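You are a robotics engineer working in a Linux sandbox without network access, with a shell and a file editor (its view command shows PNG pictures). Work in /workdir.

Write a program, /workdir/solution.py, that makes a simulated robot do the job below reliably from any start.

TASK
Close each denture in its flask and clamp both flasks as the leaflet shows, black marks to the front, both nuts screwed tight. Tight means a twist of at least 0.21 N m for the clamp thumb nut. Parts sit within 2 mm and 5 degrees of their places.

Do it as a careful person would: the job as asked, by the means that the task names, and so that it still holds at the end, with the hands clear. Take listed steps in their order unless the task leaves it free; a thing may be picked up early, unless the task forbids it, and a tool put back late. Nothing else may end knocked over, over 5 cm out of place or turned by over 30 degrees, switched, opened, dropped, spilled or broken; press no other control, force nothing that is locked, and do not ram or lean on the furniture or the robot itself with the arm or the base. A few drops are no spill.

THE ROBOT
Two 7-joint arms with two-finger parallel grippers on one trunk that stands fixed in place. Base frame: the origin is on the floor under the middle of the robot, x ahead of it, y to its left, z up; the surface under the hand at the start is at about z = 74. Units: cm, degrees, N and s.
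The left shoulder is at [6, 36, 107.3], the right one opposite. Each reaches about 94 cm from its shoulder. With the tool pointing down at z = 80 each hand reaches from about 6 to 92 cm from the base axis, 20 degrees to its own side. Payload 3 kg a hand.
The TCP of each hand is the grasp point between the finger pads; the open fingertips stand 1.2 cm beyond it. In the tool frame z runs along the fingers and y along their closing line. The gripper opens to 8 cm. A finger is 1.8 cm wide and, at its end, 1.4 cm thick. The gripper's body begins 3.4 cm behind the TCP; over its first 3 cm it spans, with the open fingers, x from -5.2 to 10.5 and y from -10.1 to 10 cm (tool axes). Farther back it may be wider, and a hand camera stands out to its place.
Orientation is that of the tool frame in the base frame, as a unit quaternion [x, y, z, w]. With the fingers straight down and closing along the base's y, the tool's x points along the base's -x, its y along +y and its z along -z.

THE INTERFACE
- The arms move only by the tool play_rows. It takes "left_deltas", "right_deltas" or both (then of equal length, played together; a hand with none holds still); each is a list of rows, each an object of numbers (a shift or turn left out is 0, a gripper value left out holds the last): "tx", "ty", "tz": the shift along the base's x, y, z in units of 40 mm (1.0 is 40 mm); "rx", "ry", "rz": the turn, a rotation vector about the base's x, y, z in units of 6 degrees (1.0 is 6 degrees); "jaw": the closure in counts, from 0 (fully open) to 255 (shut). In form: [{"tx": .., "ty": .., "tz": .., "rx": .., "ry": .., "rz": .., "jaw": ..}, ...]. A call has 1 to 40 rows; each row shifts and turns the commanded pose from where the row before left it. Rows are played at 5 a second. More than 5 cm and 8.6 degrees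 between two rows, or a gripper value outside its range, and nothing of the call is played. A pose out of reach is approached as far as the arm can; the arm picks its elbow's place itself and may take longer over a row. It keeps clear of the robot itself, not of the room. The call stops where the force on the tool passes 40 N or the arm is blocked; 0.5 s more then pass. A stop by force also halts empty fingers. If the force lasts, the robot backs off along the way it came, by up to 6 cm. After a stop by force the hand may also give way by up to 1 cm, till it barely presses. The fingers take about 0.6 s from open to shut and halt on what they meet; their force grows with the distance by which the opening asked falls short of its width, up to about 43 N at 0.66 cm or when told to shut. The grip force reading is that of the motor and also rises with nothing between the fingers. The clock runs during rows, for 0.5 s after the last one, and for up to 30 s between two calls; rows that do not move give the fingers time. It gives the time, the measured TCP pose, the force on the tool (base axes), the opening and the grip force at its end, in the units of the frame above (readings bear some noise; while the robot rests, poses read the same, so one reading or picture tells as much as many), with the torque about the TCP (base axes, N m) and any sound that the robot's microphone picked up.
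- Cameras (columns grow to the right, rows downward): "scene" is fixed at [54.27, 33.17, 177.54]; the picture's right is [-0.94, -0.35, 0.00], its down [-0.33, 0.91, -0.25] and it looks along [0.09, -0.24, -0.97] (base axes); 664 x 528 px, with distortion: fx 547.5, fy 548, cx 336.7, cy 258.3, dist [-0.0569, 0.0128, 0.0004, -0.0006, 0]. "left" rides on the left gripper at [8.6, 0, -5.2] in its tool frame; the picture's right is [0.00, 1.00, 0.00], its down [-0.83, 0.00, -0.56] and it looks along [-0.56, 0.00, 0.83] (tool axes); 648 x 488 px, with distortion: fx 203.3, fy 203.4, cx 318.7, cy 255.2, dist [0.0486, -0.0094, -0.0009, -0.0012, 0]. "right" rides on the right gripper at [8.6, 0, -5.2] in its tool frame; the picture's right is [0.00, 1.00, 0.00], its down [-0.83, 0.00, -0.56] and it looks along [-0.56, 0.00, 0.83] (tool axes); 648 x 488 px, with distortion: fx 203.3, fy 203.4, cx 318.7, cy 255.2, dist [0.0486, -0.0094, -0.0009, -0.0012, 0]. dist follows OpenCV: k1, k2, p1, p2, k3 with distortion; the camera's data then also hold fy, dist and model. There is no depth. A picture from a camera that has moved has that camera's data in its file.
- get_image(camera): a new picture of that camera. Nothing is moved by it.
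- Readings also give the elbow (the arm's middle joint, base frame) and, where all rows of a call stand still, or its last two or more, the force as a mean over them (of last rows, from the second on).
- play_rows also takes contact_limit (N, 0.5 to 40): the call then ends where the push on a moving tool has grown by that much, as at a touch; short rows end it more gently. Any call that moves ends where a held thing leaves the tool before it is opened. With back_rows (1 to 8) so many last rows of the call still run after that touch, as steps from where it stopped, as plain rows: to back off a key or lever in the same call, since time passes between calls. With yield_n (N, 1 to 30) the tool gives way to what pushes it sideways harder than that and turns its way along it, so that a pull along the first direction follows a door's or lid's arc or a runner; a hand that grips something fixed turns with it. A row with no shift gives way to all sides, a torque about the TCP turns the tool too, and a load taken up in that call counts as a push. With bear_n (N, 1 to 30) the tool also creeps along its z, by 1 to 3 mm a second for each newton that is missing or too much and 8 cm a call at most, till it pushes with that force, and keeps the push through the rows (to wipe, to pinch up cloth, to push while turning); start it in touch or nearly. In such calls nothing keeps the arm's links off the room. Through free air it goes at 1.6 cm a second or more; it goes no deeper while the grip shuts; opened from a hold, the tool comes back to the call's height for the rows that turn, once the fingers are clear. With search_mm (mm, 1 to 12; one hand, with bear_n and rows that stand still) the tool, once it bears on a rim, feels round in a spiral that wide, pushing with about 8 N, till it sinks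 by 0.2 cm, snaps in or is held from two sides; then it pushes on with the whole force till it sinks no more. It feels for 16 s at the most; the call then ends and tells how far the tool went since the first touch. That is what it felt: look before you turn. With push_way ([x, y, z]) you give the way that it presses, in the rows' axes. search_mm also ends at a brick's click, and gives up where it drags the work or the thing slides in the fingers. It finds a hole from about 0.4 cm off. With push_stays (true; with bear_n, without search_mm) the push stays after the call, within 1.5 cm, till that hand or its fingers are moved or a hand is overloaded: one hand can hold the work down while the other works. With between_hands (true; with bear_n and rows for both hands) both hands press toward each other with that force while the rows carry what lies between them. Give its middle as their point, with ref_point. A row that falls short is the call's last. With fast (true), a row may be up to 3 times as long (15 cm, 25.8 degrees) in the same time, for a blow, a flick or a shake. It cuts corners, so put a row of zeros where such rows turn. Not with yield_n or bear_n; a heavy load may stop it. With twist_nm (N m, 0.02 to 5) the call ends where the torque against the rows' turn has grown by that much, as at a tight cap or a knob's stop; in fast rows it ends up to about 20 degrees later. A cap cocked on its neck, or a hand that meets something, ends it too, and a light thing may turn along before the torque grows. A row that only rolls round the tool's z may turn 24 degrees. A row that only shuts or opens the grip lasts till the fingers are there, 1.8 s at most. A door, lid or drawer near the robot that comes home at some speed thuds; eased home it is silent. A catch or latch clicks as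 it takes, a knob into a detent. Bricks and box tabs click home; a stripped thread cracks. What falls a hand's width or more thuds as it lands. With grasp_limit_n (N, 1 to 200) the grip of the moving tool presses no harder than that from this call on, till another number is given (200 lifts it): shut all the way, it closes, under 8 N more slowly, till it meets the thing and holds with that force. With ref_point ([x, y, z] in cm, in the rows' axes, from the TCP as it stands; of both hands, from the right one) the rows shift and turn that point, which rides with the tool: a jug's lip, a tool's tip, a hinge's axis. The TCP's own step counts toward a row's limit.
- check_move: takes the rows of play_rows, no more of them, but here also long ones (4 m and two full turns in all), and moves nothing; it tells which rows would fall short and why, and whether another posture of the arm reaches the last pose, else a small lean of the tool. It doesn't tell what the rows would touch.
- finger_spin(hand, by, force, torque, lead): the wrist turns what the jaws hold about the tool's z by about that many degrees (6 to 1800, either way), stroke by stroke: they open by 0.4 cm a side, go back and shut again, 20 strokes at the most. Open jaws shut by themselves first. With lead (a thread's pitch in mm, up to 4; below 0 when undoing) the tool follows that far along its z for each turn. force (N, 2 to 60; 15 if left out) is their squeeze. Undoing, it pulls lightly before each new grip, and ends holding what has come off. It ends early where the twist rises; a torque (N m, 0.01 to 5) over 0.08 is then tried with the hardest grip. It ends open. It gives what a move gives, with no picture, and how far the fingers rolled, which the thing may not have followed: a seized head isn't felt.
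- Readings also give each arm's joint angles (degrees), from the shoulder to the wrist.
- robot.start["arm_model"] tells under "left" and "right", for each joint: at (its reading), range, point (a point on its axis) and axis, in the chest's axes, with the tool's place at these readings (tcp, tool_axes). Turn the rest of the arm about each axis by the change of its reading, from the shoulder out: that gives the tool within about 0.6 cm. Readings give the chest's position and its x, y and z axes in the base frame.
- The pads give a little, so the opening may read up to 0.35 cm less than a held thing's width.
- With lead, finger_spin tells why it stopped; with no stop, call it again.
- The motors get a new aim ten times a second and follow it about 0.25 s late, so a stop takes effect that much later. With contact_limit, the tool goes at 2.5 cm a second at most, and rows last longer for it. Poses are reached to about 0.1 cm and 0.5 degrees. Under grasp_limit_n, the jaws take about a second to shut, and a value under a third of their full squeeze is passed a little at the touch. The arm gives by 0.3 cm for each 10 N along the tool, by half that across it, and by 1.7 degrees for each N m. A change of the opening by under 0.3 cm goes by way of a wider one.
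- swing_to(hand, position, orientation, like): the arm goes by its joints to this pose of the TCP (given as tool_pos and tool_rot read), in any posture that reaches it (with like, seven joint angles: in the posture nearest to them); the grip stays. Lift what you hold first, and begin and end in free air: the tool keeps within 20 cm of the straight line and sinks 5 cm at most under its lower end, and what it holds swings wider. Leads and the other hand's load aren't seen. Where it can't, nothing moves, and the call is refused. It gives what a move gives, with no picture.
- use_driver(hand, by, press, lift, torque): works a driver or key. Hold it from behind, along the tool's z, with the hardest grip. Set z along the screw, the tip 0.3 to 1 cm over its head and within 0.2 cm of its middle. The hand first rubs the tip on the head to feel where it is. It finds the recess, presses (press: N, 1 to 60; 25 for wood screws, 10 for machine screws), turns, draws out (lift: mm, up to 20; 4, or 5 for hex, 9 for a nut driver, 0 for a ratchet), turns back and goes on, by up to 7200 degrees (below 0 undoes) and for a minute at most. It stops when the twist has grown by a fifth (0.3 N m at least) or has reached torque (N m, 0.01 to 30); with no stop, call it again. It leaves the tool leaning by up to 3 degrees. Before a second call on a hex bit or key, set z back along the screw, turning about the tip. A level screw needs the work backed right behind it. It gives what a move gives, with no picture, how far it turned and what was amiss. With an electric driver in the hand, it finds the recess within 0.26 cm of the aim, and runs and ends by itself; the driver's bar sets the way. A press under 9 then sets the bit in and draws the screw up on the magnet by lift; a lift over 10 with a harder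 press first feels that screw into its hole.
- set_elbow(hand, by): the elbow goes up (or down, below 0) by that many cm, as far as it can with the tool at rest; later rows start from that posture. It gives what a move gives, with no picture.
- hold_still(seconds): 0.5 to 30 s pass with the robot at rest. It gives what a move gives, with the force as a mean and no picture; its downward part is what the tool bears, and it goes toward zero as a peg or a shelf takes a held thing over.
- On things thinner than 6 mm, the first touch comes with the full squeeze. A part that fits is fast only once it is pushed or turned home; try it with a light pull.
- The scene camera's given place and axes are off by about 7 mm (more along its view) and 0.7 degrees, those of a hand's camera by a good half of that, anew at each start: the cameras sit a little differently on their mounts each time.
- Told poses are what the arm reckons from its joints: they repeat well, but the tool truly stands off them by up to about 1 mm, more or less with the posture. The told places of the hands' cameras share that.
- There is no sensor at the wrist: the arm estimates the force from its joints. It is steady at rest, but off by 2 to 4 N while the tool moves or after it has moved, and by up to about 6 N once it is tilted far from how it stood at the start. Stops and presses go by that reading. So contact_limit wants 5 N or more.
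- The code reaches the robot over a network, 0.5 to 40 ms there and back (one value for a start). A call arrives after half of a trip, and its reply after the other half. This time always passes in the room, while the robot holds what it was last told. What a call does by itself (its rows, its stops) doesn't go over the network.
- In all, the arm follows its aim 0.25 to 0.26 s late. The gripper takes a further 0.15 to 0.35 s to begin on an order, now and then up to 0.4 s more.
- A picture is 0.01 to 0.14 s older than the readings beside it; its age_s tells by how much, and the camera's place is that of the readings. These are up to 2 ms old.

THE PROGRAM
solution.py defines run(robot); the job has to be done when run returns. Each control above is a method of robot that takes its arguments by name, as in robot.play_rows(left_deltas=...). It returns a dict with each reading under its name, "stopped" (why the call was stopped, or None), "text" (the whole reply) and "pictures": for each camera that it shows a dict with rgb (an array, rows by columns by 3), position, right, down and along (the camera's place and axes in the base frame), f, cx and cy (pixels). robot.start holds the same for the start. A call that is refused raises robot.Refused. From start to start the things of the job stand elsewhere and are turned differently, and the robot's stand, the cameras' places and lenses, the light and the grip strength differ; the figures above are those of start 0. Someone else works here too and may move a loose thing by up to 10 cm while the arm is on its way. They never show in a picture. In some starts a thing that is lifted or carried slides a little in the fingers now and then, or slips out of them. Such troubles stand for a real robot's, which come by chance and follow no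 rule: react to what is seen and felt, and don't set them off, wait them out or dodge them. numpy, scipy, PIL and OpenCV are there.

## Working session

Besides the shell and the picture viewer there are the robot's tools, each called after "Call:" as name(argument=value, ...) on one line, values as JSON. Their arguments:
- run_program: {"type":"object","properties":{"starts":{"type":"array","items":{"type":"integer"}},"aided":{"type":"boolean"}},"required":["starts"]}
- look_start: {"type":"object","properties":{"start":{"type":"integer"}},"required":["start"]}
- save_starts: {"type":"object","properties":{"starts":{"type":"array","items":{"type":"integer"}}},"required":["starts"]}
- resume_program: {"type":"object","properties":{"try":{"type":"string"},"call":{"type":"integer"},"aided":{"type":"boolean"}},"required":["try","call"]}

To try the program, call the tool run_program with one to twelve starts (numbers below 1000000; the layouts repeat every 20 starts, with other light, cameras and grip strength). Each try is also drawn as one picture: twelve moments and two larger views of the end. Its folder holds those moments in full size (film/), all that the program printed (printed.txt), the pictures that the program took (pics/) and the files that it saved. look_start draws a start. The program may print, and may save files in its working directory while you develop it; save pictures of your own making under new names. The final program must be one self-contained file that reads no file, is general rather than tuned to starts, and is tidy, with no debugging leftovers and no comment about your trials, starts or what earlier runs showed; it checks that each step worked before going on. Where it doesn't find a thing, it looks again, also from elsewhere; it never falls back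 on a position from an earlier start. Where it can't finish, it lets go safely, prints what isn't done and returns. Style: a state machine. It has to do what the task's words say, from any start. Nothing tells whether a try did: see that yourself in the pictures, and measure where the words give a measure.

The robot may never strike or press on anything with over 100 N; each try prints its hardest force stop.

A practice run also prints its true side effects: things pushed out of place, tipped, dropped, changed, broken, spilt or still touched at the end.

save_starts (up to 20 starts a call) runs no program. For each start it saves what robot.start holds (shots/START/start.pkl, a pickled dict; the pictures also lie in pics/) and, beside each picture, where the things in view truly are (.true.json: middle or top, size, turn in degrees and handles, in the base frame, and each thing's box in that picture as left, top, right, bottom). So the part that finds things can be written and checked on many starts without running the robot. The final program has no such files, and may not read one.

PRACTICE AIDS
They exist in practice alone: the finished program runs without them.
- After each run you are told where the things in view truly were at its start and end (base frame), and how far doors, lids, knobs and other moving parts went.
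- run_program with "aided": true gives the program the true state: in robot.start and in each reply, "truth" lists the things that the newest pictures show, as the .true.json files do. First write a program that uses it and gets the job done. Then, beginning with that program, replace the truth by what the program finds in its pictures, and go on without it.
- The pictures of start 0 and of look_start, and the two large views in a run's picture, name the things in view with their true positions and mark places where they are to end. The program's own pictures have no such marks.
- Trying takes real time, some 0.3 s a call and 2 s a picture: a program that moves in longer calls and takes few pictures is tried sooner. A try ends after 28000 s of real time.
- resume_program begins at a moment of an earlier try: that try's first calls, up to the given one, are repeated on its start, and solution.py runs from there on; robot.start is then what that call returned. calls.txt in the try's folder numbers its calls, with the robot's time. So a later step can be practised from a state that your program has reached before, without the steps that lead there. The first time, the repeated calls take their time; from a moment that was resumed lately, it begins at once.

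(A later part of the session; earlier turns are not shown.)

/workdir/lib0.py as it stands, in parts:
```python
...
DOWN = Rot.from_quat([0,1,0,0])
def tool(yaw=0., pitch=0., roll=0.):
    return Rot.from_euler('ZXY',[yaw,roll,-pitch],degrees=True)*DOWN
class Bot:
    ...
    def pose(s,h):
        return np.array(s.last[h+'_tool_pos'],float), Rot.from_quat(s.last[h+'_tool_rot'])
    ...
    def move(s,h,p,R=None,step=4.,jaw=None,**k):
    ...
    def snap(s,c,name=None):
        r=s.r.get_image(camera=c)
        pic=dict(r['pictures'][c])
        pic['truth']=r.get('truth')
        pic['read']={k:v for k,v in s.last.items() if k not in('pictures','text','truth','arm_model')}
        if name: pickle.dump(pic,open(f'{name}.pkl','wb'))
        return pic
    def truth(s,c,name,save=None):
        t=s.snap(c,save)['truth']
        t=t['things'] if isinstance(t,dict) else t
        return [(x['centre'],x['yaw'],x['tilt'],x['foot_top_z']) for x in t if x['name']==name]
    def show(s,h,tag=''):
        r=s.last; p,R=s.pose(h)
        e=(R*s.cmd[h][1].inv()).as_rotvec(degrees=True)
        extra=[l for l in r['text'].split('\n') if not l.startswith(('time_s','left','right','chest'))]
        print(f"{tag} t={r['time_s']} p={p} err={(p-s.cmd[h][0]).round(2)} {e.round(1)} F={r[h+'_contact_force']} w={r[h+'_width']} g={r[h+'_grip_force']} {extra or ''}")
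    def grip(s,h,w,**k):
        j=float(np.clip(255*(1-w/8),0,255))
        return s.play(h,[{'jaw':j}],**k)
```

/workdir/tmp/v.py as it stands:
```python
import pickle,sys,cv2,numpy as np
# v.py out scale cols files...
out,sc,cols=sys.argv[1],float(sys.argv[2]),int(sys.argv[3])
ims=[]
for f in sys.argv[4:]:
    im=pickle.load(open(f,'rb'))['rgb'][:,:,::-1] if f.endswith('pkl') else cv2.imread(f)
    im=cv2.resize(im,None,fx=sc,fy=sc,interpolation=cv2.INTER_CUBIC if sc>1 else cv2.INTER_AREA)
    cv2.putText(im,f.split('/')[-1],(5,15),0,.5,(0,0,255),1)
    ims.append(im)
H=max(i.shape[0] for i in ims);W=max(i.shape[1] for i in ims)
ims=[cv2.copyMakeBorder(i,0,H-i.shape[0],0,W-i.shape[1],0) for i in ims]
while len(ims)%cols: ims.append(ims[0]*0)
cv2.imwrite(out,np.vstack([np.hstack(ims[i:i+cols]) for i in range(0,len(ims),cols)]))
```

```bash
cd /workdir; cat > meas.py <<'E'
import numpy as np, cv2, pickle
from scipy.spatial.transform import Rotation as Rot
from scipy.optimize import least_squares
class View:
    def __init__(s,f):
        p=pickle.load(open(f,'rb')); s.pic=p; s.rgb=p['rgb']; s.img=cv2.GaussianBlur(p['rgb'].astype(np.float32),(0,0),.7)
        s.R=np.array([p['right'],p['down'],p['along']]).T; s.p=np.array(p['position'])
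    def cam(s,c):
        return s.p+s.R@c[:3], s.R@Rot.from_rotvec(np.radians(c[3:])).as_matrix()
    def proj(s,P,c):
        o,R=s.cam(c); q=(P-o)@R; x=q[...,0]/q[...,2]; y=q[...,1]/q[...,2]
        k1,k2,p1,p2,k3=s.pic['dist']; r=x*x+y*y; g=1+r*(k1+r*k2)
        return np.stack([(x*g+2*p1*x*y+p2*(r+2*x*x))*s.pic['f']+s.pic['cx'],(y*g+p1*(r+2*y*y)+2*p2*x*y)*s.pic['fy']+s.pic['cy']],-1)
    def samp(s,uv,img=None):
        uv=uv.astype(np.float32)
        return cv2.remap(s.img if img is None else img,uv[...,0],uv[...,1],cv2.INTER_CUBIC,borderMode=cv2.BORDER_REPLICATE)
    def edges(s,uv,n,W):
        o=np.arange(-W-1,W+1.01,.5); pr=s.samp(uv[:,None]+n[:,None]*o[None,:,None])
        g=np.linalg.norm(pr[:,2:]-pr[:,:-2],axis=2); o=o[1:-1]
        pk=(g[:,1:-1]>=g[:,:-2])&(g[:,1:-1]>=g[:,2:])
        sc=pk*np.sqrt(g[:,1:-1])*np.exp(-.5*(o[1:-1]/W*1.3)**2); i=sc.argmax(1)+1; k=np.arange(len(i))
        a,b,c=g[k,i-1],g[k,i],g[k,i+1]
        d=o[i]+.5*np.clip(.5*(a-c)/np.minimum(a-2*b+c,-1e-6),-.5,.5)
        return d,np.minimum(b/8,1)*(sc.max(1)>0)
def rrect(a,b,r,z,n=(14,8,5),c=(0,0)):
    P=[];N=[]
    for q,(sx,sy) in enumerate([(1,1),(-1,1),(-1,-1),(1,-1)]):
        for t in (np.arange(n[2])+.5)/n[2]:
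            an=(q+t)*np.pi/2; N.append([np.cos(an),np.sin(an),0]); P.append([sx*(a-r)+r*np.cos(an),sy*(b-r)+r*np.sin(an),z])
    for s in(1,-1):
        for t in (np.arange(n[0])+.5)/max(n[0],1)*2-1: P.append([t*(a-r),s*b,z]);N.append([0,s,0])
        for t in (np.arange(n[1])+.5)/max(n[1],1)*2-1: P.append([s*a,t*(b-r),z]);N.append([s,0,0])
    P=np.array(P)+[*c,0];N=np.array(N,float)
    return P,np.cross([0,0,1],N),N
def circ(x,y,r,z): return rrect(r,r,r,z,(0,0,5),(x,y))
def poly(V,n=6):
    V=np.array(V,float);P=[];T=[]
    for a,b in zip(V,np.roll(V,-1,0)):
        for t in (np.arange(n)+1)/(n+1): P.append(a+(b-a)*t);T.append((b-a)/np.linalg.norm(b-a))
    return np.array(P),np.array(T),np.tile([0,0,1.],(len(P),1))
def top(e): return e[0],e[1],np.tile([0,0,1.],(len(e[0]),1))
def face(e,n): return e[0],e[1],np.tile(n,(len(e[0]),1))
def cyl(x,y,r,z0,z1,eye,n=12):
    d=eye[:2]-[x,y];D=np.linalg.norm(d);a=np.arctan2(d[1],d[0]);b=np.arccos(min(r/D,1));P=[]
    for s in(1,-1):
        for z in np.linspace(z0,z1,n):P.append([x+r*np.cos(a+s*b),y+r*np.sin(a+s*b),z])
    return np.array(P),np.tile([0,0,1.],(2*n,1)),np.tile([*d/D,0],(2*n,1))
def solve(par,free,obs,Ws=(10,8,5,3,2,2),out=None,crop=None):
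    """obs: (view, camname, model(par,eye), posename)"""
    par={k:np.atleast_1d(np.array(v,float)) for k,v in par.items()}
    fr=[(f,slice(None)) if isinstance(f,str) else f for f in free]
    def setx(x):
        i=0
        for k,sl in fr:
            n=len(par[k][sl]); par[k][sl]=x[i:i+n]; i+=n
    def pts(o):
        v,c,m,pn=o; q=par[pn]; R=Rot.from_euler('z',q[3],degrees=True).as_matrix(); eye=(v.cam(par[c])[0]-q[:3])@R
        P,T,N=[np.vstack(a) for a in zip(*m(par,eye))]
        return v.proj(P@R.T+q[:3],par[c]),v.proj((P+.01*T)@R.T+q[:3],par[c]),((eye-P)*N).sum(1)/np.linalg.norm(eye-P,axis=1)>.12
    x=np.concatenate([par[k][sl] for k,sl in fr])
    for W in Ws:
        M=[]
        for o in obs:
            uv,u2,vis=pts(o); t=u2-uv; t/=np.linalg.norm(t,axis=1)[:,None]; n=t[:,::-1]*[1,-1]
            d,w=o[0].edges(uv,n,W); vis&=(uv[:,0]>3)&(uv[:,0]<644)&(uv[:,1]>3)&(uv[:,1]<425)
            M.append((uv+n*d[:,None],n,w*vis))
        def res(x):
            setx(x); return np.concatenate([((pts(o)[0]-m[0])*m[1]).sum(1)*m[2] for o,m in zip(obs,M)])
        r=least_squares(res,x,loss='cauchy',f_scale=max(W/6,.3),max_nfev=8,diff_step=None); x=r.x; setx(x)
    print('median res',np.median(np.abs(r.fun[r.fun!=0])).round(3))
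    for k,sl in fr: print(k,par[k].round(3).tolist())
    if out:
        ims=[]
        for o in obs:
            uv,_,vis=pts(o); uv=uv[vis]; c=(uv.min(0)+uv.max(0))/2; h=(uv.max(0)-uv.min(0)).max()/2+8; S=380; k=S/2/h
            A=np.array([[k,0,S/2-k*c[0]],[0,k,S/2-k*c[1]]]); im=cv2.warpAffine(o[0].rgb[:,:,::-1].copy(),A,(S,S),flags=cv2.INTER_CUBIC)
            for p in uv: cv2.circle(im,tuple(np.round(A@[*p,1]).astype(int)),1,(0,255,0),-1)
            ims.append(im)
        while len(ims)%4: ims.append(ims[0]*0)
        cv2.imwrite(out,np.vstack([np.hstack(ims[i:i+4]) for i in range(0,len(ims),4)]))
    return par
def ortho(v,c,q,z,ext,k):
    R=Rot.from_euler('z',q[3],degrees=True).as_matrix()
    X,Y=np.meshgrid(np.arange(-ext[0]*k,ext[0]*k+1)/k,-np.arange(-ext[1]*k,ext[1]*k+1)/k)
    return v.samp(v.proj(np.stack([X,Y,X*0+z],-1)@R.T+q[:3],np.array(c)),v.rgb)[:,:,::-1].copy()
E
cat > tmp/m1.py <<'E'
import sys; sys.path.insert(0,'.')
from meas import *
D='runs/005_start0/'
V=lambda n:View(D+n+'.pkl')
def base(p,e):
    a,b,r,h=p['plate']; x,pr=p['post']; w,y0,y1=p['tri']
    return [top(rrect(a,b,r,h,(24,14,4))),cyl(x,0,pr,2,14,e),cyl(-x,0,pr,2,14,e),poly([[-w,y0,h],[w,y0,h],[0,y1,h]],4)]
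def ring(p,e):
    a,b,r=p['flask']; h=p['hr'][0]
    return [top(rrect(a,b,r,h)),rrect(a,b,r,0),top(rrect(*p['inner'],h))]
def bottom(p,e):
    a,b,r=p['flask']; h=p['hb'][0]
    return [top(rrect(a,b,r,h)),rrect(a,b,r,0),top(rrect(*p['plaster']))]
def cover(p,e):
    a,b,r=p['flask']; h=p['hc'][0]
    return [top(rrect(a,b,r,h)),rrect(a,b,r,0)]
def bar(p,e):
    a,b,r,h=p['bar']; x1,r1,x2,r2=p['holes']
    return [top(rrect(a,b,r,h)),rrect(a,b,r,0)]+[top(circ(s*x,0,r,h)) for s in(1,-1) for x,r in((x1,r1),(x2,r2))]
par=dict(L=[0]*6,R=[0]*6,base=[74,3.5,74.8,-90],plate=[8,4.8,1,1.4],post=[6,.4],tri=[.7,-3.3,-4.5],flask=[4.5,2.9,1.4],hr=2.2,hb=2.,hc=1.,inner=[3.2,2.45,.8],plaster=[3.3,2.6,1,2.0],bar=[7.6,2.4,1.2,1],holes=[6,.5,3.7,.4],
 ring=[85.4,32.7,74.8,-175],bottom=[58.7,28.4,74.8,161],sring=[56.4,-26.4,74.8,-62],sbottom=[60.5,-10.8,74.8,-93],cover=[69.8,-10.7,74.8,100],pbar=[60.1,5,74.8,-37])
i3=[0,1,3]
if __name__=='__main__':
  obs=[(V(f'base{i}'),'L',base,'base') for i in (0,1,2,3,6)]+[(V(f'ring{i}'),'L',ring,'ring') for i in range(4)]+[(V(f'bottom{i}'),'L',bottom,'bottom') for i in range(4)]
  obs+=[(V(f'sring{i}'),'R',ring,'sring') for i in range(4)]+[(V(f'sbottom{i}'),'R',bottom,'sbottom') for i in range(3)]+[(V(f'cover{i}'),'R',cover,'cover') for i in range(4)]+[(V(f'bar{i}'),'R',bar,'pbar') for i in range(3)]
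  par=solve(par,['L','R'],obs,Ws=(14,10,6,4))
  par=solve(par,['L','R','plate','post','tri','flask','hr','hb','hc','inner','plaster','bar','holes']+[(k,i3) for k in('base','ring','bottom','sring','sbottom','cover','pbar')],obs,Ws=(4,3,2))
  pickle.dump(par,open('tmp/par.pkl','wb'))
  solve(par,['hc'],[obs[i] for i in(1,4,7,11,14,17,21,25)],Ws=(2,),out='tmp/a.png')
E
time python3 tmp/m1.py
```

```text
median res 0.536
L [0.601, 0.405, -0.143, 0.345, -0.403, 0.297]
R [-0.071, -0.075, 0.128, 0.392, 0.363, 0.218]
median res 0.216
L [0.591, 0.347, -0.014, 0.205, -0.398, 0.23]
R [0.201, -0.122, 0.228, 0.317, -0.683, 1.523]
plate [7.95, 4.756, 1.232, 1.556]
post [6.211, 0.372]
tri [0.871, -3.285, -4.562]
flask [4.485, 2.889, 1.328]
hr [2.125]
hb [1.934]
hc [0.94]
inner [3.116, 2.459, 0.744]
plaster [3.27, 2.527, 0.887, 1.959]
bar [7.585, 2.409, 1.259, 0.998]
holes [6.183, 0.422, 3.789, 0.377]
base [73.972, 3.458, 74.8, -90.219]
ring [85.375, 32.644, 74.8, -175.232]
bottom [58.686, 28.351, 74.8, 160.203]
sring [56.409, -26.452, 74.8, -63.908]
sbottom [60.508, -10.848, 74.8, -94.441]
cover [69.914, -10.756, 74.8, 97.875]
pbar [60.098, 4.892, 74.8, -38.314]
median res 0.202
hc [0.935]
real	0m23.050s
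user	0m26.998s
sys	0m0.200s
```

View /workdir/tmp/a.png

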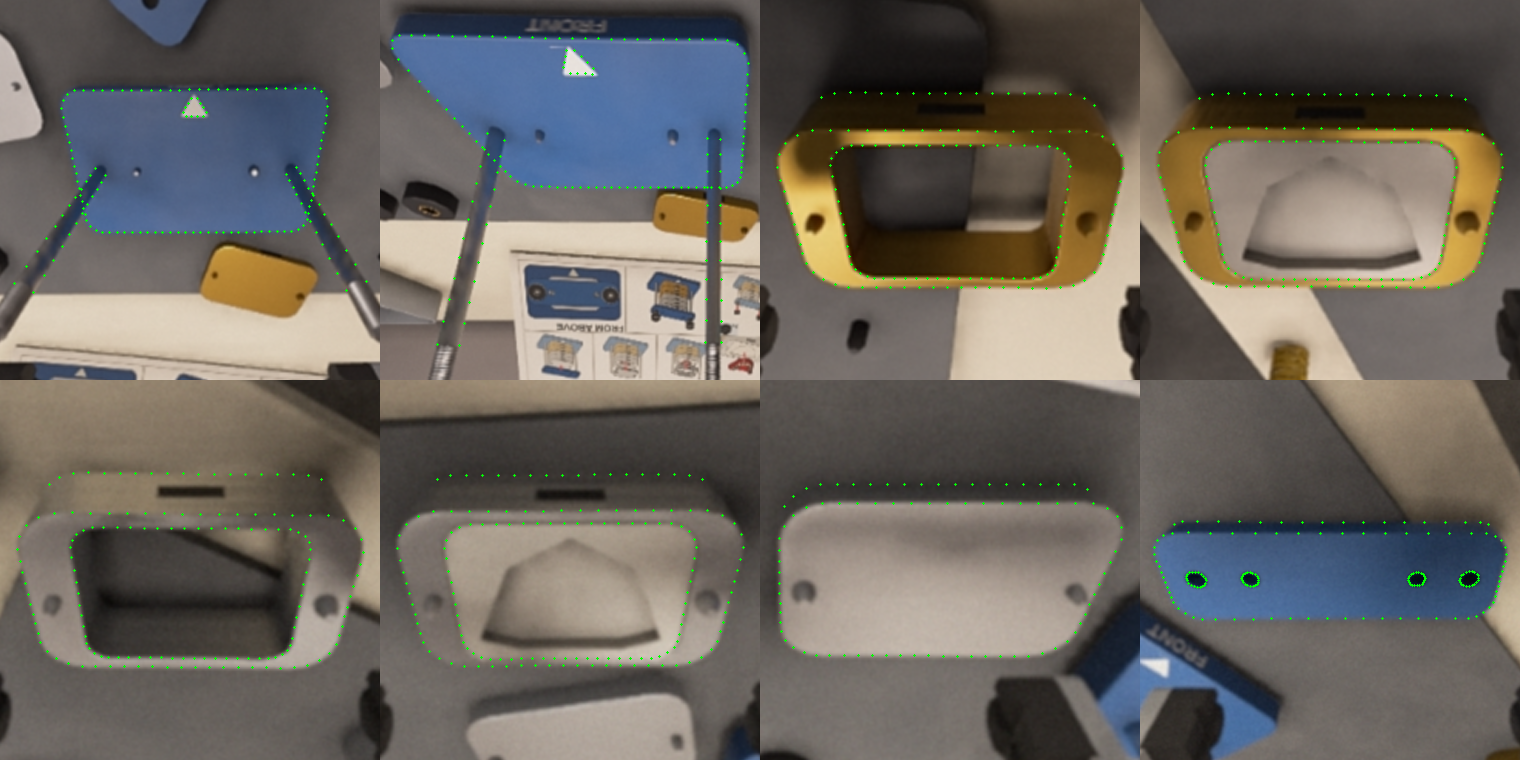

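```bash
cd /workdir; cat > tmp/m2.py <<'E'
import sys; sys.path.insert(0,'tmp')
from m1 import *
p0=par; par=pickle.load(open('tmp/par.pkl','rb'))
for k in('sring','sbottom','cover','pbar'): par[k]=p0[k]
par['R']=[-0.071, -0.075, 0.128, 0.392, 0.363, 0.218]
obs=[(V(f'sring{i}'),'R',ring,'sring') for i in range(4)]+[(V(f'sbottom{i}'),'R',bottom,'sbottom') for i in range(3)]+[(V(f'cover{i}'),'R',cover,'cover') for i in range(4)]+[(V(f'bar{i}'),'R',bar,'pbar') for i in range(3)]
par=solve(par,['R'],obs,Ws=(4,3,2))
def cav(p,e):
    f,sx,sy,rx,ry,bx,by,z=p['cav']
    return [poly([[0,f,z],[sx,sy,z],[rx,ry,z],[bx,by,z],[-bx,by,z],[-rx,ry,z],[-sx,sy,z]])]
def mark(p,e):
    w,a,b=p['mark']; return [face(poly([[-w,-2.9,a],[w,-2.9,a],[w,-2.9,b],[-w,-2.9,b]]),[0,-1,0])]
def spring(p,e):
    r,ri,h=p['sp']; return [top(circ(0,0,r,h)),cyl(0,0,r,.3,1.8,e),top(circ(0,0,ri,h))]
def nut(p,e):
    r,ri,rb,h=p['nt']; return [top(circ(0,0,r,h)),top(circ(0,0,ri,h)),top(circ(0,0,rb,h))]
par.update(cav=[-2.2,1.7,-1.2,2.7,1.8,1.6,2.1,2.],mark=[.9,.6,1.1],sp=[.9,.5,2.1],nt=[1.55,.42,.65,1.6],spring=[74.3,25.6,74.8,0],nut=[82,-18.5,74.8,0])
par=solve(par,['cav'],[(V(f'bottom{i}'),'L',cav,'bottom') for i in range(4)],Ws=(4,3,2))
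solve(par,['cav'],[(V(f'sbottom{i}'),'R',cav,'sbottom') for i in range(3)],Ws=(4,3,2))
solve(par,['mark'],[(V('bottom2'),'L',mark,'bottom')],Ws=(3,3,2))
solve(par,['mark'],[(V('ring2'),'L',mark,'ring')],Ws=(3,3,2))
solve(par,['sp',('spring',[0,1])],[(V(f'spring{i}'),'L',spring,'spring') for i in range(4)],Ws=(3,3,2))
solve(par,['nt',('nut',[0,1])],[(V(f'nut{i}'),'R',nut,'nut') for i in range(2)],Ws=(2,2,2))
pickle.dump(par,open('tmp/par2.pkl','wb'))
def grid(im,k):
    h,w=im.shape[:2]
    for i in range(-5,6):
        for j in range(-5,6): cv2.drawMarker(im,(w//2+i*k,h//2+j*k),(0,255,0),0,5)
    return im
k=70;ims=[]
for n,c,q,z in[('dent1','L',[73.5,31,74.8,-90],.3),('dent3','L',[73.5,31,74.8,-90],.2),('rdent0','R',[72.2,-24.7,74.8,-136],.3),('rdent2','R',[72.2,-24.7,74.8,-136],.2)]:
    ims.append(grid(cv2.convertScaleAbs(ortho(V(n),par[c],np.array(q),z,(3,3),k),alpha=1.5),k))
S=ims[0].shape[0]
def crop(n,x,y,h): return cv2.resize(V(n).rgb[y-h:y+h,x-h:x+h,::-1],(S,S),interpolation=cv2.INTER_CUBIC)
r2=[crop('base2',309,175,25),crop('base6',312,290,25),crop('bottom0',248,283,15),crop('cover3',370,270,90)]
cv2.imwrite('tmp/a.png',np.vstack([np.hstack(ims),np.hstack(r2)]))
E
time python3 tmp/m2.py
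```

```text
median res 0.427
R [-0.069, -0.123, 0.218, 0.3, 0.359, 0.192]
median res 0.09
cav [-2.102, 1.731, -1.08, 2.755, 1.674, 1.63, 2.108, 1.917]
median res 0.261
cav [-2.105, 1.761, -1.062, 2.773, 1.685, 1.585, 2.109, 1.927]
median res 0.109
mark [0.866, 0.803, 0.801]
median res 0.098
mark [0.9, 0.696, 1.276]
median res 0.336
sp [0.859, 0.524, 2.096]
spring [74.289, 25.567, 74.8, 0.0]
median res 0.421
nt [1.472, 0.434, 0.642, 1.608]
nut [82.059, -18.519, 74.8, 0.0]
real	0m2.220s
user	0m3.340s
sys	0m0.096s
```

View /workdir/tmp/a.png

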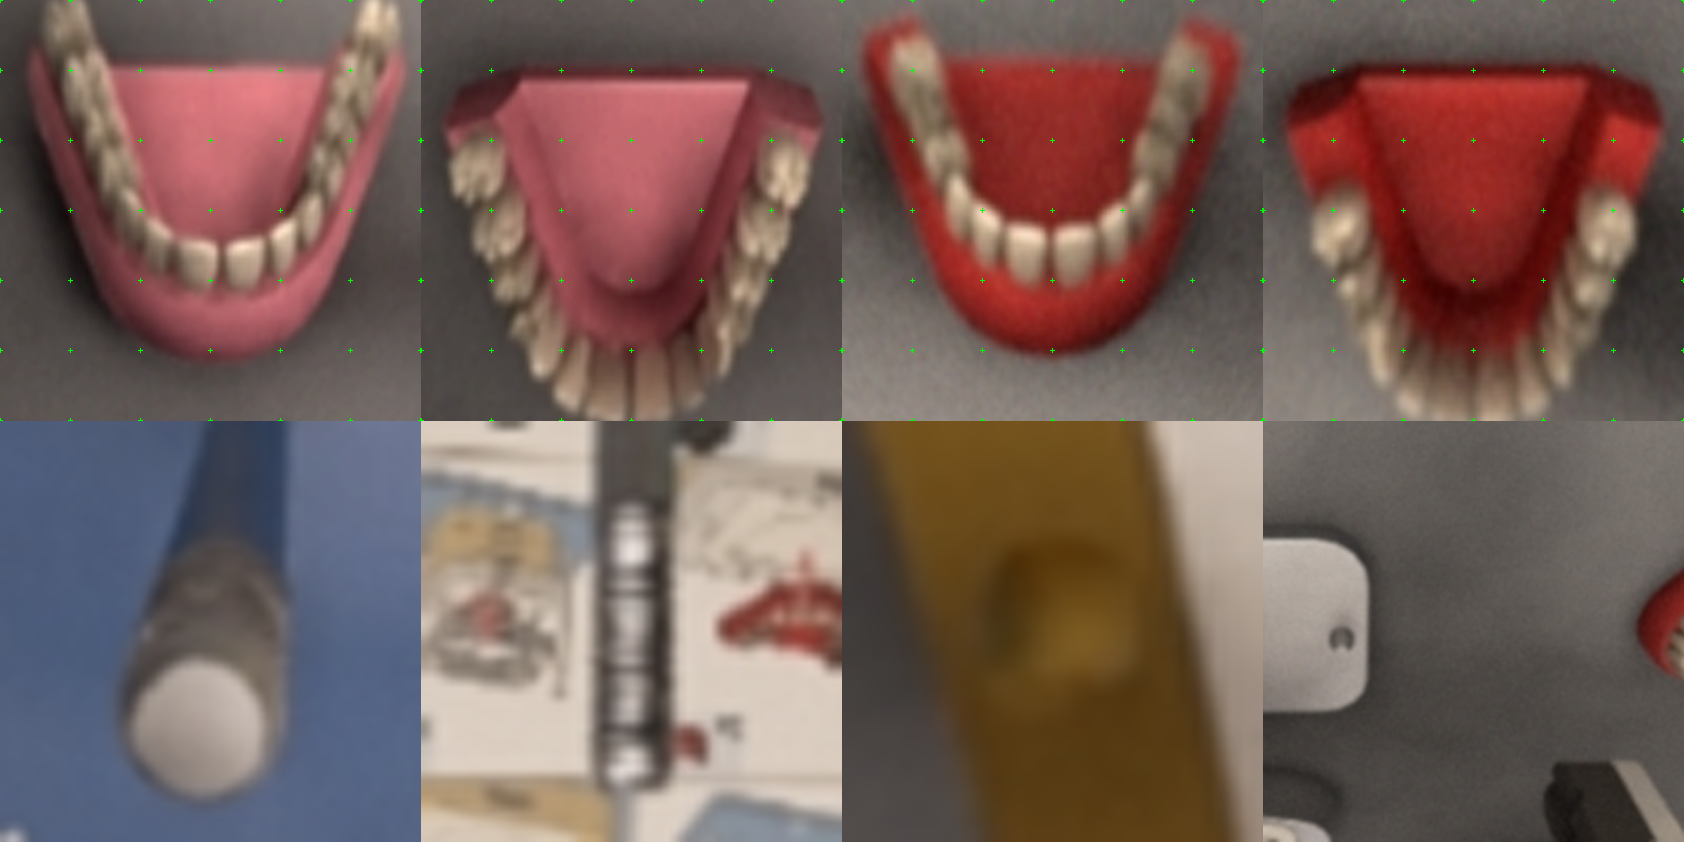

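```bash
cd /workdir; cat >> lib0.py <<'E'
    def turn(s,h,p,y1,**k):
        if not hasattr(s,'yaw'): s.yaw={}
        if h not in s.yaw:
            y=(s.cmd[h][1]*DOWN.inv()).as_euler('ZXY',degrees=True)[0]; s.yaw[h]=wrap(h,y)
        y0=s.yaw[h]; p0=s.cmd[h][0]; n=int(np.ceil(abs(y1-y0)/150))or 1
        for i in range(1,n+1): s.move(h,p0+(np.array(p)-p0)*i/n,tool(y0+(y1-y0)*i/n,**k))
        s.yaw[h]=y1
def wrap(h,y): return (y+245)%360-245 if h=='left' else (y+115)%360-115
def pick(b,h,name,tip,dyaw=0,force=200,idx=0,yaw=None,opening=8):
    t=[x for x in b.r.start['truth'] if x['name']==name][idx] if name not in WHERE else {'centre':WHERE[name][idx],'yaw':0}
    c=np.array(t['centre']); a=wrap(h,t['yaw']+dyaw) if yaw is None else yaw
    b.turn(h,[c[0],c[1],96],a); b.move(h,[c[0],c[1],83],jaw=255*(1-opening/8))
    t=min(b.truth(h,name),key=lambda t:np.linalg.norm(t[0]-c)); c=np.array(t[0]); a=wrap(h,t[1]+dyaw) if yaw is None else yaw
    b.turn(h,[c[0],c[1],81],a); b.move(h,[c[0],c[1],t[3][0]+1.2+tip],step=1.5)
    b.grip(h,0,grasp_limit_n=force); b.show(h,name)
    b.move(h,[c[0],c[1],96]); b.snap(h,'held_'+name.replace(' ','_')+str(idx))
WHERE={}
E
cat lib0.py > solution.py; cat >> solution.py <<'E'
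def run(robot):
    b=Bot(robot)
    b.move('right',[55,-35,105],tool()); b.move('left',[55,35,105],tool())
    B=np.array([74,3.5,0])
    for h,name,z,tip,roll in [('left','brass flask bottom',76.4,.5,7.5),('left','pink denture',77.9,.7,-7.5),('left','brass flask ring',78.4,.6,7.5),('left','brass flask cover',80.6,.15,7.5),
        ('right','silver flask bottom',81.6,.5,-7.5),('right','red denture',83.1,.7,0),('right','silver flask ring',83.6,.6,0),('right','silver flask cover',85.8,.15,0)]:
        if name=='silver flask bottom': b.turn('left',[55,35,105],0)
        pick(b,h,name,tip,0 if h=='left' else 180,20 if 'dent' in name else 200)
        a=-90 if h=='left' else 90
        R=tool(a,0,roll); off=-R.apply([0,0,1.2+tip]); lift=abs(np.sin(np.radians(roll)))*(2 if 'dent' in name else 2.9)
        p=B+off+[0,0,z+lift]
        b.turn(h,[p[0],p[1],96],a,roll=roll); b.snap(h,'high_'+name.replace(' ','_'))
        b.move(h,p+[0,0,1.5],step=2); b.show(h,' over'); print('  ',b.truth(h,name,'over_'+name.replace(' ','_')))
        b.move(h,p-[0,0,.5],step=.2,contact_limit=6); print('   stop',(b.pose(h)[0]-p).round(2),b.last[h+'_contact_force'],b.truth(h,name))
        b.grip(h,5.2 if 'dent' in name else 7); print('   open',b.truth(h,name,'open_'+name.replace(' ','_')))
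        b.move(h,[p[0],p[1],96]); b.snap(h,'done_'+name.replace(' ','_'))
E
```

```text
(no output)
```

Call:
run_program(starts=[0], aided=true)

```text
start 0: the program ran to its end; ended at 172 s after 150 calls; force stops 3, the hardest at 54 N; side effects: fk silver ring is still touched; picture: runs/008_start0/film.png
truly, at the start (base frame, cm): brass flask bottom middle [58.7, 28.4, 76.1], turned 161.0 degrees; pink denture middle [73.5, 31.0, 75.6], turned -90.0 degrees; brass flask ring middle [85.4, 32.7, 76.2], turned -175.0 degrees; brass flask cover middle [84.2, 8.5, 75.6], turned -108.0 degrees; silver flask bottom middle [60.5, -10.8, 76.1], turned -93.0 degrees; red denture middle [72.2, -24.7, 75.6], turned -136.0 degrees; silver flask ring middle [56.4, -26.4, 76.2], turned -62.0 degrees; silver flask cover middle [69.8, -10.7, 75.6], turned 100.0 degrees; blue press bar middle [60.1, 5.0, 75.3], turned -37.0 degrees; yellow clamp spring middle [53.2, 19.0, 75.1], turned 129.0 degrees; yellow clamp spring middle [74.3, 25.6, 75.9], turned -111.0 degrees; clamp thumb nut middle [81.9, -13.5, 75.6], turned -172.0 degrees; clamp thumb nut middle [82.0, -18.5, 75.6], turned -90.0 degrees; grey parts board middle [71.0, 3.5, 75.0], turned -90.0 degrees; flask clamp base middle [74.0, 3.5, 83.0], turned -90.0 degrees; teal t-shirt middle [68.6, -50.0, 78.5], its own corners (two of the hem, then the upper outer ends) [[73.0, -36.4, 74.6], [70.4, -50.0, 74.5], [60.9, -41.4, 74.7], [76.5, -43.0, 74.5]], the middle of its top edge [67.7, -64.0, 75.3], 13% lying open
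truly, at the end (base frame, cm): brass flask bottom middle [74.1, 3.5, 77.8], turned -89.0 degrees; pink denture middle [74.0, 3.5, 78.8], turned -89.0 degrees; brass flask ring middle [73.1, 3.7, 80.3], turned -89.0 degrees; brass flask cover middle [84.2, 8.5, 75.6], turned -108.0 degrees; silver flask bottom middle [73.9, 3.4, 83.0], turned -90.0 degrees; red denture middle [74.0, 3.3, 84.0], turned -90.0 degrees; silver flask ring middle [74.0, 3.4, 94.4], turned -90.0 degrees; silver flask cover middle [70.1, -10.6, 75.6], turned 100.0 degrees; blue press bar middle [60.1, 5.0, 75.3], turned -37.0 degrees; yellow clamp spring middle [53.2, 19.0, 75.1], turned 129.0 degrees; yellow clamp spring middle [74.3, 25.6, 75.9], turned -111.0 degrees; clamp thumb nut middle [81.9, -13.5, 75.6], turned -172.0 degrees; clamp thumb nut middle [82.0, -18.5, 75.6], turned -90.0 degrees; flask clamp base middle [74.0, 3.5, 83.0], turned -90.0 degrees; grey parts board middle [71.0, 3.5, 75.0], turned -90.0 degrees; flask clamp leaflet middle [105.4, 4.4, 87.3], turned -98.0 degrees
87.65] err=[-3.37 -0.81 -0.21] [0.2 2.  4.4] F=[0.1, -0.2, 2.1] w=0.0 g=33.5 ['stops so far: 3, the hardest at 54 N']
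 over t=77.0 p=[70.29  2.81 81.82] err=[-3.53 -0.69 -2.  ] [-0.7  1.4  4.3] F=[-6.7, 4.5, 18.4] w=0.0 g=33.6 ['stops so far: 3, the hardest at 54 N']
   [([84.2, 8.5, 75.6], -108.0, 0, [74.8, 76.4])]
   stop [-3.54 -0.68 -0.49] [-0.8, 0.9, 3.7] [([84.2, 8.5, 75.6], -108.0, 0, [74.8, 76.4])]
   open [([84.2, 8.5, 75.6], -108.0, 0, [74.8, 76.4])]
silver flask bottom t=91.5 p=[ 60.48 -10.8   76.53] err=[-0.02  0.    0.03] [-0.2  0.3 -0.1] F=[1.3, 0.9, 0.1] w=5.79 g=42.6 ['stops so far: 3, the hardest at 54 N']
 over t=96.4 p=[73.78  3.49 85.14] err=[ 0.   -0.01 -0.02] [-0.2 -0.  -0.1] F=[-0.6, 0.1, -1.5] w=5.79 g=42.9 ['stops so far: 3, the hardest at 54 N']
   [([73.9, 3.4, 84.7], -90.0, 8, [83.0, 86.4])]
   stop [ 0.01 -0.01 -0.06] [1.3, -0.1, -2.0] [([73.9, 3.4, 83.2], -90.0, 8, [81.5, 84.9])]
   open [([74.0, 3.4, 83.0], -90.0, 0, [81.7, 84.3])]
red denture t=110.0 p=[ 72.15 -24.65  76.65] err=[-0.05  0.05 -0.05] [-0.   0.1 -0.1] F=[0.9, -0.1, -0.6] w=3.87 g=16.7 ['stops so far: 3, the hardest at 54 N']
 over t=115.2 p=[73.92  3.49 86.56] err=[-0.08 -0.01  0.06] [-0.1 -0.2  0. ] F=[0.9, 0.3, 0.6] w=3.87 g=17.0 ['stops so far: 3, the hardest at 54 N']
   [([74.0, 3.4, 85.3], -90.0, 0, [84.4, 86.1])]
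   stop [-0.05 -0.02  0.36] [0.4, 0.4, 1.2] [([74.0, 3.4, 84.0], -90.0, 0, [83.2, 84.9])]
   open [([74.0, 3.4, 84.0], -90.0, 0, [83.2, 84.8])]
silver flask ring t=128.4 p=[ 56.24 -26.38  76.55] err=[-0.16  0.02 -0.05] [-0. -0. -0.] F=[1.1, 0.9, -0.6] w=5.76 g=43.1 ['stops so far: 3, the hardest at 54 N']
 over t=133.8 p=[73.93  3.5  86.89] err=[-0.07  0.   -0.01] [0.2 0.2 0. ] F=[0.4, 0.8, -1.2] w=5.76 g=42.8 ['stops so far: 3, the hardest at 54 N']
   [([74.0, 3.5, 86.3], -90.0, 0, [84.8, 87.7])]
   stop [-0.06 -0.03  0.34] [0.5, -0.2, 1.8] [([74.0, 3.4, 85.1], -90.0, 0, [83.7, 86.5])]
   open [([74.0, 3.4, 85.1], -90.0, 0, [83.7, 86.5])]
silver flask cover t=149.0 p=[ 69.73 -10.82  76.19] err=[-0.07 -0.12  0.04] [ 0.2 -0.1 -0.2] F=[0.3, 0.8, 1.3] w=5.76 g=42.8 ['stops so far: 3, the hardest at 54 N']
 over t=157.6 p=[73.87  3.46 88.53] err=[-0.13 -0.04 -0.12] [-0.2  0.2 -0.1] F=[0.6, 0.8, 0.4] w=0.0 g=32.0 ['stops so far: 3, the hardest at 54 N']
   [([70.1, -10.6, 75.6], 100.0, 0, [74.8, 76.4])]
   stop [-0.14 -0.01 -0.64] [0.5, 1.4, 0.5] [([70.1, -10.6, 75.6], 100.0, 0, [74.8, 76.4])]
   open [([70.1, -10.6, 75.6], 100.0, 0, [74.8, 76.4])]
```

```bash
cd /workdir; R=runs/008_start0; head -14 $R/printed.txt | cut -c1-190; grep -o '"name": "flask clamp leaflet[^}]*' -r shots | head -3; python3 tmp/v.py tmp/a.png .75 3 $R/{high,over}_brass_flask_bottom.pkl $R/over_pink_denture.pkl $R/over_brass_flask_ring.pkl $R/done_silver_flask_ring.pkl $R/held_silver_flask_cover0.pkl
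```

```text
brass flask bottom t=14.0 p=[58.58 28.5  76.36] err=[-0.12  0.1  -0.14] [-0.1  0.1  0.4] F=[-0.2, 1.9, 2.1] w=5.79 g=42.9 
 over t=22.3 p=[73.79  3.55 79.86] err=[ 0.01  0.05 -0.1 ] [-0.1 -0.  -0. ] F=[-1.4, 0.7, -3.7] w=5.79 g=42.8 
   [([73.8, 3.7, 79.6], -90.0, 7, [77.9, 81.3])]
   stop [ 0.03 -0.01  0.16] [-0.7, 0.6, -3.3] [([73.8, 3.7, 78.4], -90.0, 7, [76.7, 80.0])]
   open [([74.0, 3.4, 77.8], -90.0, 0, [76.5, 79.1])]
pink denture t=36.3 p=[73.43 31.14 76.71] err=[-0.07  0.14  0.01] [-0.2 -0.   0.3] F=[-0.4, 1.2, 3.0] w=3.87 g=16.7 
 over t=41.9 p=[74.22  3.6  81.61] err=[-0.03  0.1   0.07] [ 0.  -0.   0.2] F=[-0.4, -1.1, 0.9] w=3.87 g=15.7 
   [([74.1, 3.4, 80.5], -90.0, 7, [79.5, 81.6])]
   stop [-0.05  0.1   0.07] [-0.5, -0.7, 2.4] [([74.0, 3.4, 79.0], -90.0, 7, [78.0, 80.1])]
   open [([74.1, 3.4, 78.8], -90.0, 0, [78.0, 79.6])]
brass flask ring t=54.6 p=[85.3  32.74 76.54] err=[-0.1   0.04 -0.06] [ 0.1  0.2 -0.1] F=[-0.2, 0.9, 0.7] w=5.79 g=43.1 
 over t=60.9 p=[73.7   3.61 82.07] err=[-0.07  0.11  0.01] [-0.1  0.1  0.2] F=[-0.8, 0.8, -1.3] w=5.79 g=42.7 
   [([73.7, 3.7, 81.7], -90.0, 7, [80.0, 83.5])]
   stop [-0.07  0.09  0.28] [0.4, 0.8, 1.0] [([73.7, 3.7, 80.5], -90.0, 7, [78.7, 82.3])]
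```

View /workdir/tmp/a.png

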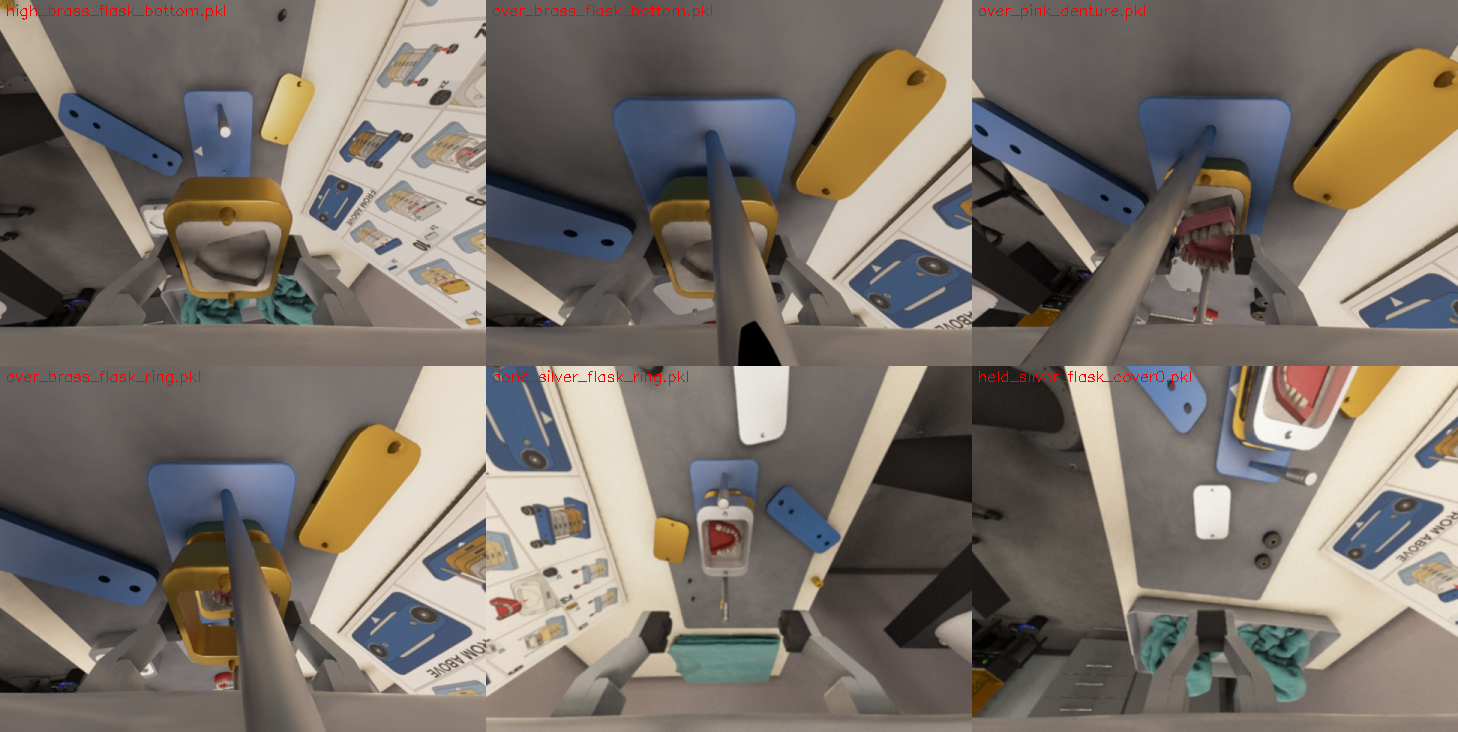

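```bash
cd /workdir; R=runs/008_start0; sed -n 15,17p $R/printed.txt | cut -c1-190; grep -v -E "^[0-9]+ [0-9.]+ s (play_rows|get_image)$" $R/calls.txt | head; sed -n '38,56p;130,146p' $R/calls.txt | tr '\n' ';'; python3 - <<'E'
import pickle
for n in ['open_brass_flask_ring','done_brass_flask_ring','done_brass_flask_cover']:
    t=pickle.load(open(f'/workdir/runs/008_start0/{n}.pkl','rb'))['truth']
    print(n,[(x['centre'],x['yaw'],x['tilt'],x['size']) for x in t if x['name'] in('brass flask ring','flask clamp leaflet')])
E
```

```text
   open [([73.6, 3.7, 80.5], -90.0, 12, [78.5, 82.4])]
brass flask cover t=72.0 p=[80.83  7.69 87.65] err=[-3.37 -0.81 -0.21] [0.2 2.  4.4] F=[0.1, -0.2, 2.1] w=0.0 g=33.5 ['stops so far: 3, the hardest at 54 N']
 over t=77.0 p=[70.29  2.81 81.82] err=[-3.53 -0.69 -2.  ] [-0.7  1.4  4.3] F=[-6.7, 4.5, 18.4] w=0.0 g=33.6 ['stops so far: 3, the hardest at 54 N']
38 47.0 s play_rows;39 47.0 s get_image;40 49.7 s play_rows;41 51.0 s play_rows;42 51.0 s get_image;43 51.9 s play_rows;44 53.0 s play_rows;45 54.6 s play_rows;46 56.1 s play_rows;47 56.1 s get_image;48 58.9 s play_rows;49 59.0 s get_image;50 60.9 s play_rows;51 60.9 s get_image;52 63.2 s play_rows;53 63.2 s get_image;54 64.4 s play_rows;55 64.4 s get_image;56 65.7 s play_rows;130 138.6 s get_image;131 141.3 s play_rows;132 144.0 s play_rows;133 145.3 s play_rows;134 145.3 s get_image;135 146.1 s play_rows;136 147.4 s play_rows;137 149.0 s play_rows;138 150.8 s play_rows;139 150.8 s get_image;140 153.5 s play_rows;141 156.2 s play_rows;142 156.2 s get_image;143 157.6 s play_rows;144 157.6 s get_image;145 160.1 s play_rows;146 160.1 s get_image;open_brass_flask_ring [([73.6, 3.7, 80.5], -90.0, 12, [9.0, 5.8, 2.8]), ([105.4, 4.4, 87.3], -98.0, 0, [42.0, 19.3, 26.5])]
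done_brass_flask_ring [([73.6, 3.7, 80.5], -90.0, 12, [9.0, 5.8, 2.8])]
done_brass_flask_cover [([73.1, 3.7, 80.3], -89.0, 12, [9.0, 5.8, 2.8])]
```

```bash
cd /workdir; cat lib0.py > solution.py; cat >> solution.py <<'E'
def run(robot):
    b=Bot(robot); h='right'; name='silver flask cover'
    p=b.pose(h)[0]
    b.move(h,p+[0,0,19.8]); b.show(h,'lift'); print(b.truth(h,name))
    for i in range(3):
        if b.last[h+'_width']>3:
            b.move(h,p+[0,0,.1]); 
        b.grip(h,8); b.move(h,p+[0,0,19]); b.yaw={}
        pick(b,h,name,.15,0); b.show(h,'lift'); print(b.truth(h,name)); p=b.pose(h)[0]; p[2]=76.15
E
```

```text
(no output)
```

Call:
resume_program(try="runs/008_start0", call=137, aided=true)

```text
start 0: the program ran to its end; ended at 189 s after 38 calls; force stops 4, the hardest at 54 N; side effects: fk silver lid is still touched; picture: runs/009_start0/film.png
truly, at the start (base frame, cm): brass flask bottom middle [58.7, 28.4, 76.1], turned 161.0 degrees; pink denture middle [73.5, 31.0, 75.6], turned -90.0 degrees; brass flask ring middle [85.4, 32.7, 76.2], turned -175.0 degrees; brass flask cover middle [84.2, 8.5, 75.6], turned -108.0 degrees; silver flask bottom middle [60.5, -10.8, 76.1], turned -93.0 degrees; red denture middle [72.2, -24.7, 75.6], turned -136.0 degrees; silver flask ring middle [56.4, -26.4, 76.2], turned -62.0 degrees; silver flask cover middle [69.8, -10.7, 75.6], turned 100.0 degrees; blue press bar middle [60.1, 5.0, 75.3], turned -37.0 degrees; yellow clamp spring middle [53.2, 19.0, 75.1], turned 129.0 degrees; yellow clamp spring middle [74.3, 25.6, 75.9], turned -111.0 degrees; clamp thumb nut middle [81.9, -13.5, 75.6], turned -172.0 degrees; clamp thumb nut middle [82.0, -18.5, 75.6], turned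 -90.0 degrees; grey parts board middle [71.0, 3.5, 75.0], turned -90.0 degrees; flask clamp base middle [74.0, 3.5, 83.0], turned -90.0 degrees; teal t-shirt middle [68.6, -50.0, 78.5], its own corners (two of the hem, then the upper outer ends) [[73.0, -36.4, 74.6], [70.4, -50.0, 74.5], [60.9, -41.4, 74.7], [76.5, -43.0, 74.5]], the middle of its top edge [67.7, -64.0, 75.3], 13% lying open
truly, at the end (base frame, cm): brass flask bottom middle [74.1, 3.5, 77.8], turned -89.0 degrees; pink denture middle [74.0, 3.5, 78.8], turned -89.0 degrees; brass flask ring middle [73.1, 3.7, 80.3], turned -89.0 degrees; brass flask cover middle [84.2, 8.5, 75.6], turned -108.0 degrees; silver flask bottom middle [74.0, 3.4, 83.0], turned -90.0 degrees; red denture middle [74.0, 3.4, 84.0], turned -90.0 degrees; silver flask ring middle [74.0, 3.4, 85.1], turned -90.0 degrees; silver flask cover middle [69.4, -10.7, 95.4], turned 100.0 degrees; blue press bar middle [60.1, 5.0, 75.3], turned -37.0 degrees; yellow clamp spring middle [53.2, 19.0, 75.1], turned 129.0 degrees; yellow clamp spring middle [74.3, 25.6, 75.9], turned -111.0 degrees; clamp thumb nut middle [81.9, -13.5, 75.6], turned -172.0 degrees; clamp thumb nut middle [82.0, -18.5, 75.6], turned -90.0 degrees; flask clamp base middle [74.0, 3.5, 83.0], turned -90.0 degrees; grey parts board middle [71.0, 3.5, 75.0], turned -90.0 degrees; flask clamp leaflet middle [105.4, 4.4, 87.3], turned -98.0 degrees
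lift t=150.8 p=[ 69.73 -10.84  96.08] err=[-0.01 -0.01  0.  ] [-0.5 -0.   0.2] F=[-0.8, -0.1, -0.4] w=0.0 g=32.2 ['stops so far: 3, the hardest at 54 N', 'stopped in row 5 (right hand): the held thing left the tool; the commanded pose is now the measured one']
[([70.1, -10.6, 75.6], 100.0, 0, [74.8, 76.4])]
silver flask cover t=164.3 p=[ 69.98 -10.49  76.06] err=[-0.12  0.11 -0.09] [0.1 0.2 0.1] F=[0.7, 1.3, 0.2] w=5.76 g=43.2 ['stops so far: 3, the hardest at 54 N']
lift t=165.8 p=[ 69.97 -10.54  95.89] err=[-0.13  0.06 -0.11] [0.1 0.2 0.1] F=[0.6, 0.6, -1.9] w=5.76 g=42.8 ['stops so far: 3, the hardest at 54 N']
[([70.0, -10.7, 95.4], 100.0, 0, [94.6, 96.2])]
silver flask cover t=176.1 p=[ 69.7  -10.59  76.23] err=[-0.2   0.01  0.08] [0.1 0.2 0.1] F=[-1.8, 1.2, 1.9] w=5.76 g=43.0 ['stops so far: 4, the hardest at 54 N']
lift t=177.6 p=[ 69.69 -10.59  96.02] err=[-0.21  0.01  0.02] [-0.   0.5  0.1] F=[-0.3, 0.7, -1.6] w=5.76 g=42.9 ['stops so far: 4, the hardest at 54 N']
[([69.7, -10.6, 95.4], 100.0, 1, [94.6, 96.3])]
silver flask cover t=187.7 p=[ 69.3  -10.53  76.2 ] err=[-0.2   0.07  0.05] [0.1 0.1 0.1] F=[-0.9, 0.3, 0.8] w=5.76 g=42.9 ['stops so far: 4, the hardest at 54 N']
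lift t=189.4 p=[ 69.3  -10.59  96.02] err=[-0.2   0.01  0.02] [0.1 0.2 0.2] F=[0.3, 0.7, -1.5] w=5.76 g=42.5 ['stops so far: 4, the hardest at 54 N']
[([69.4, -10.7, 95.4], 100.0, 0, [94.6, 96.3])]
```

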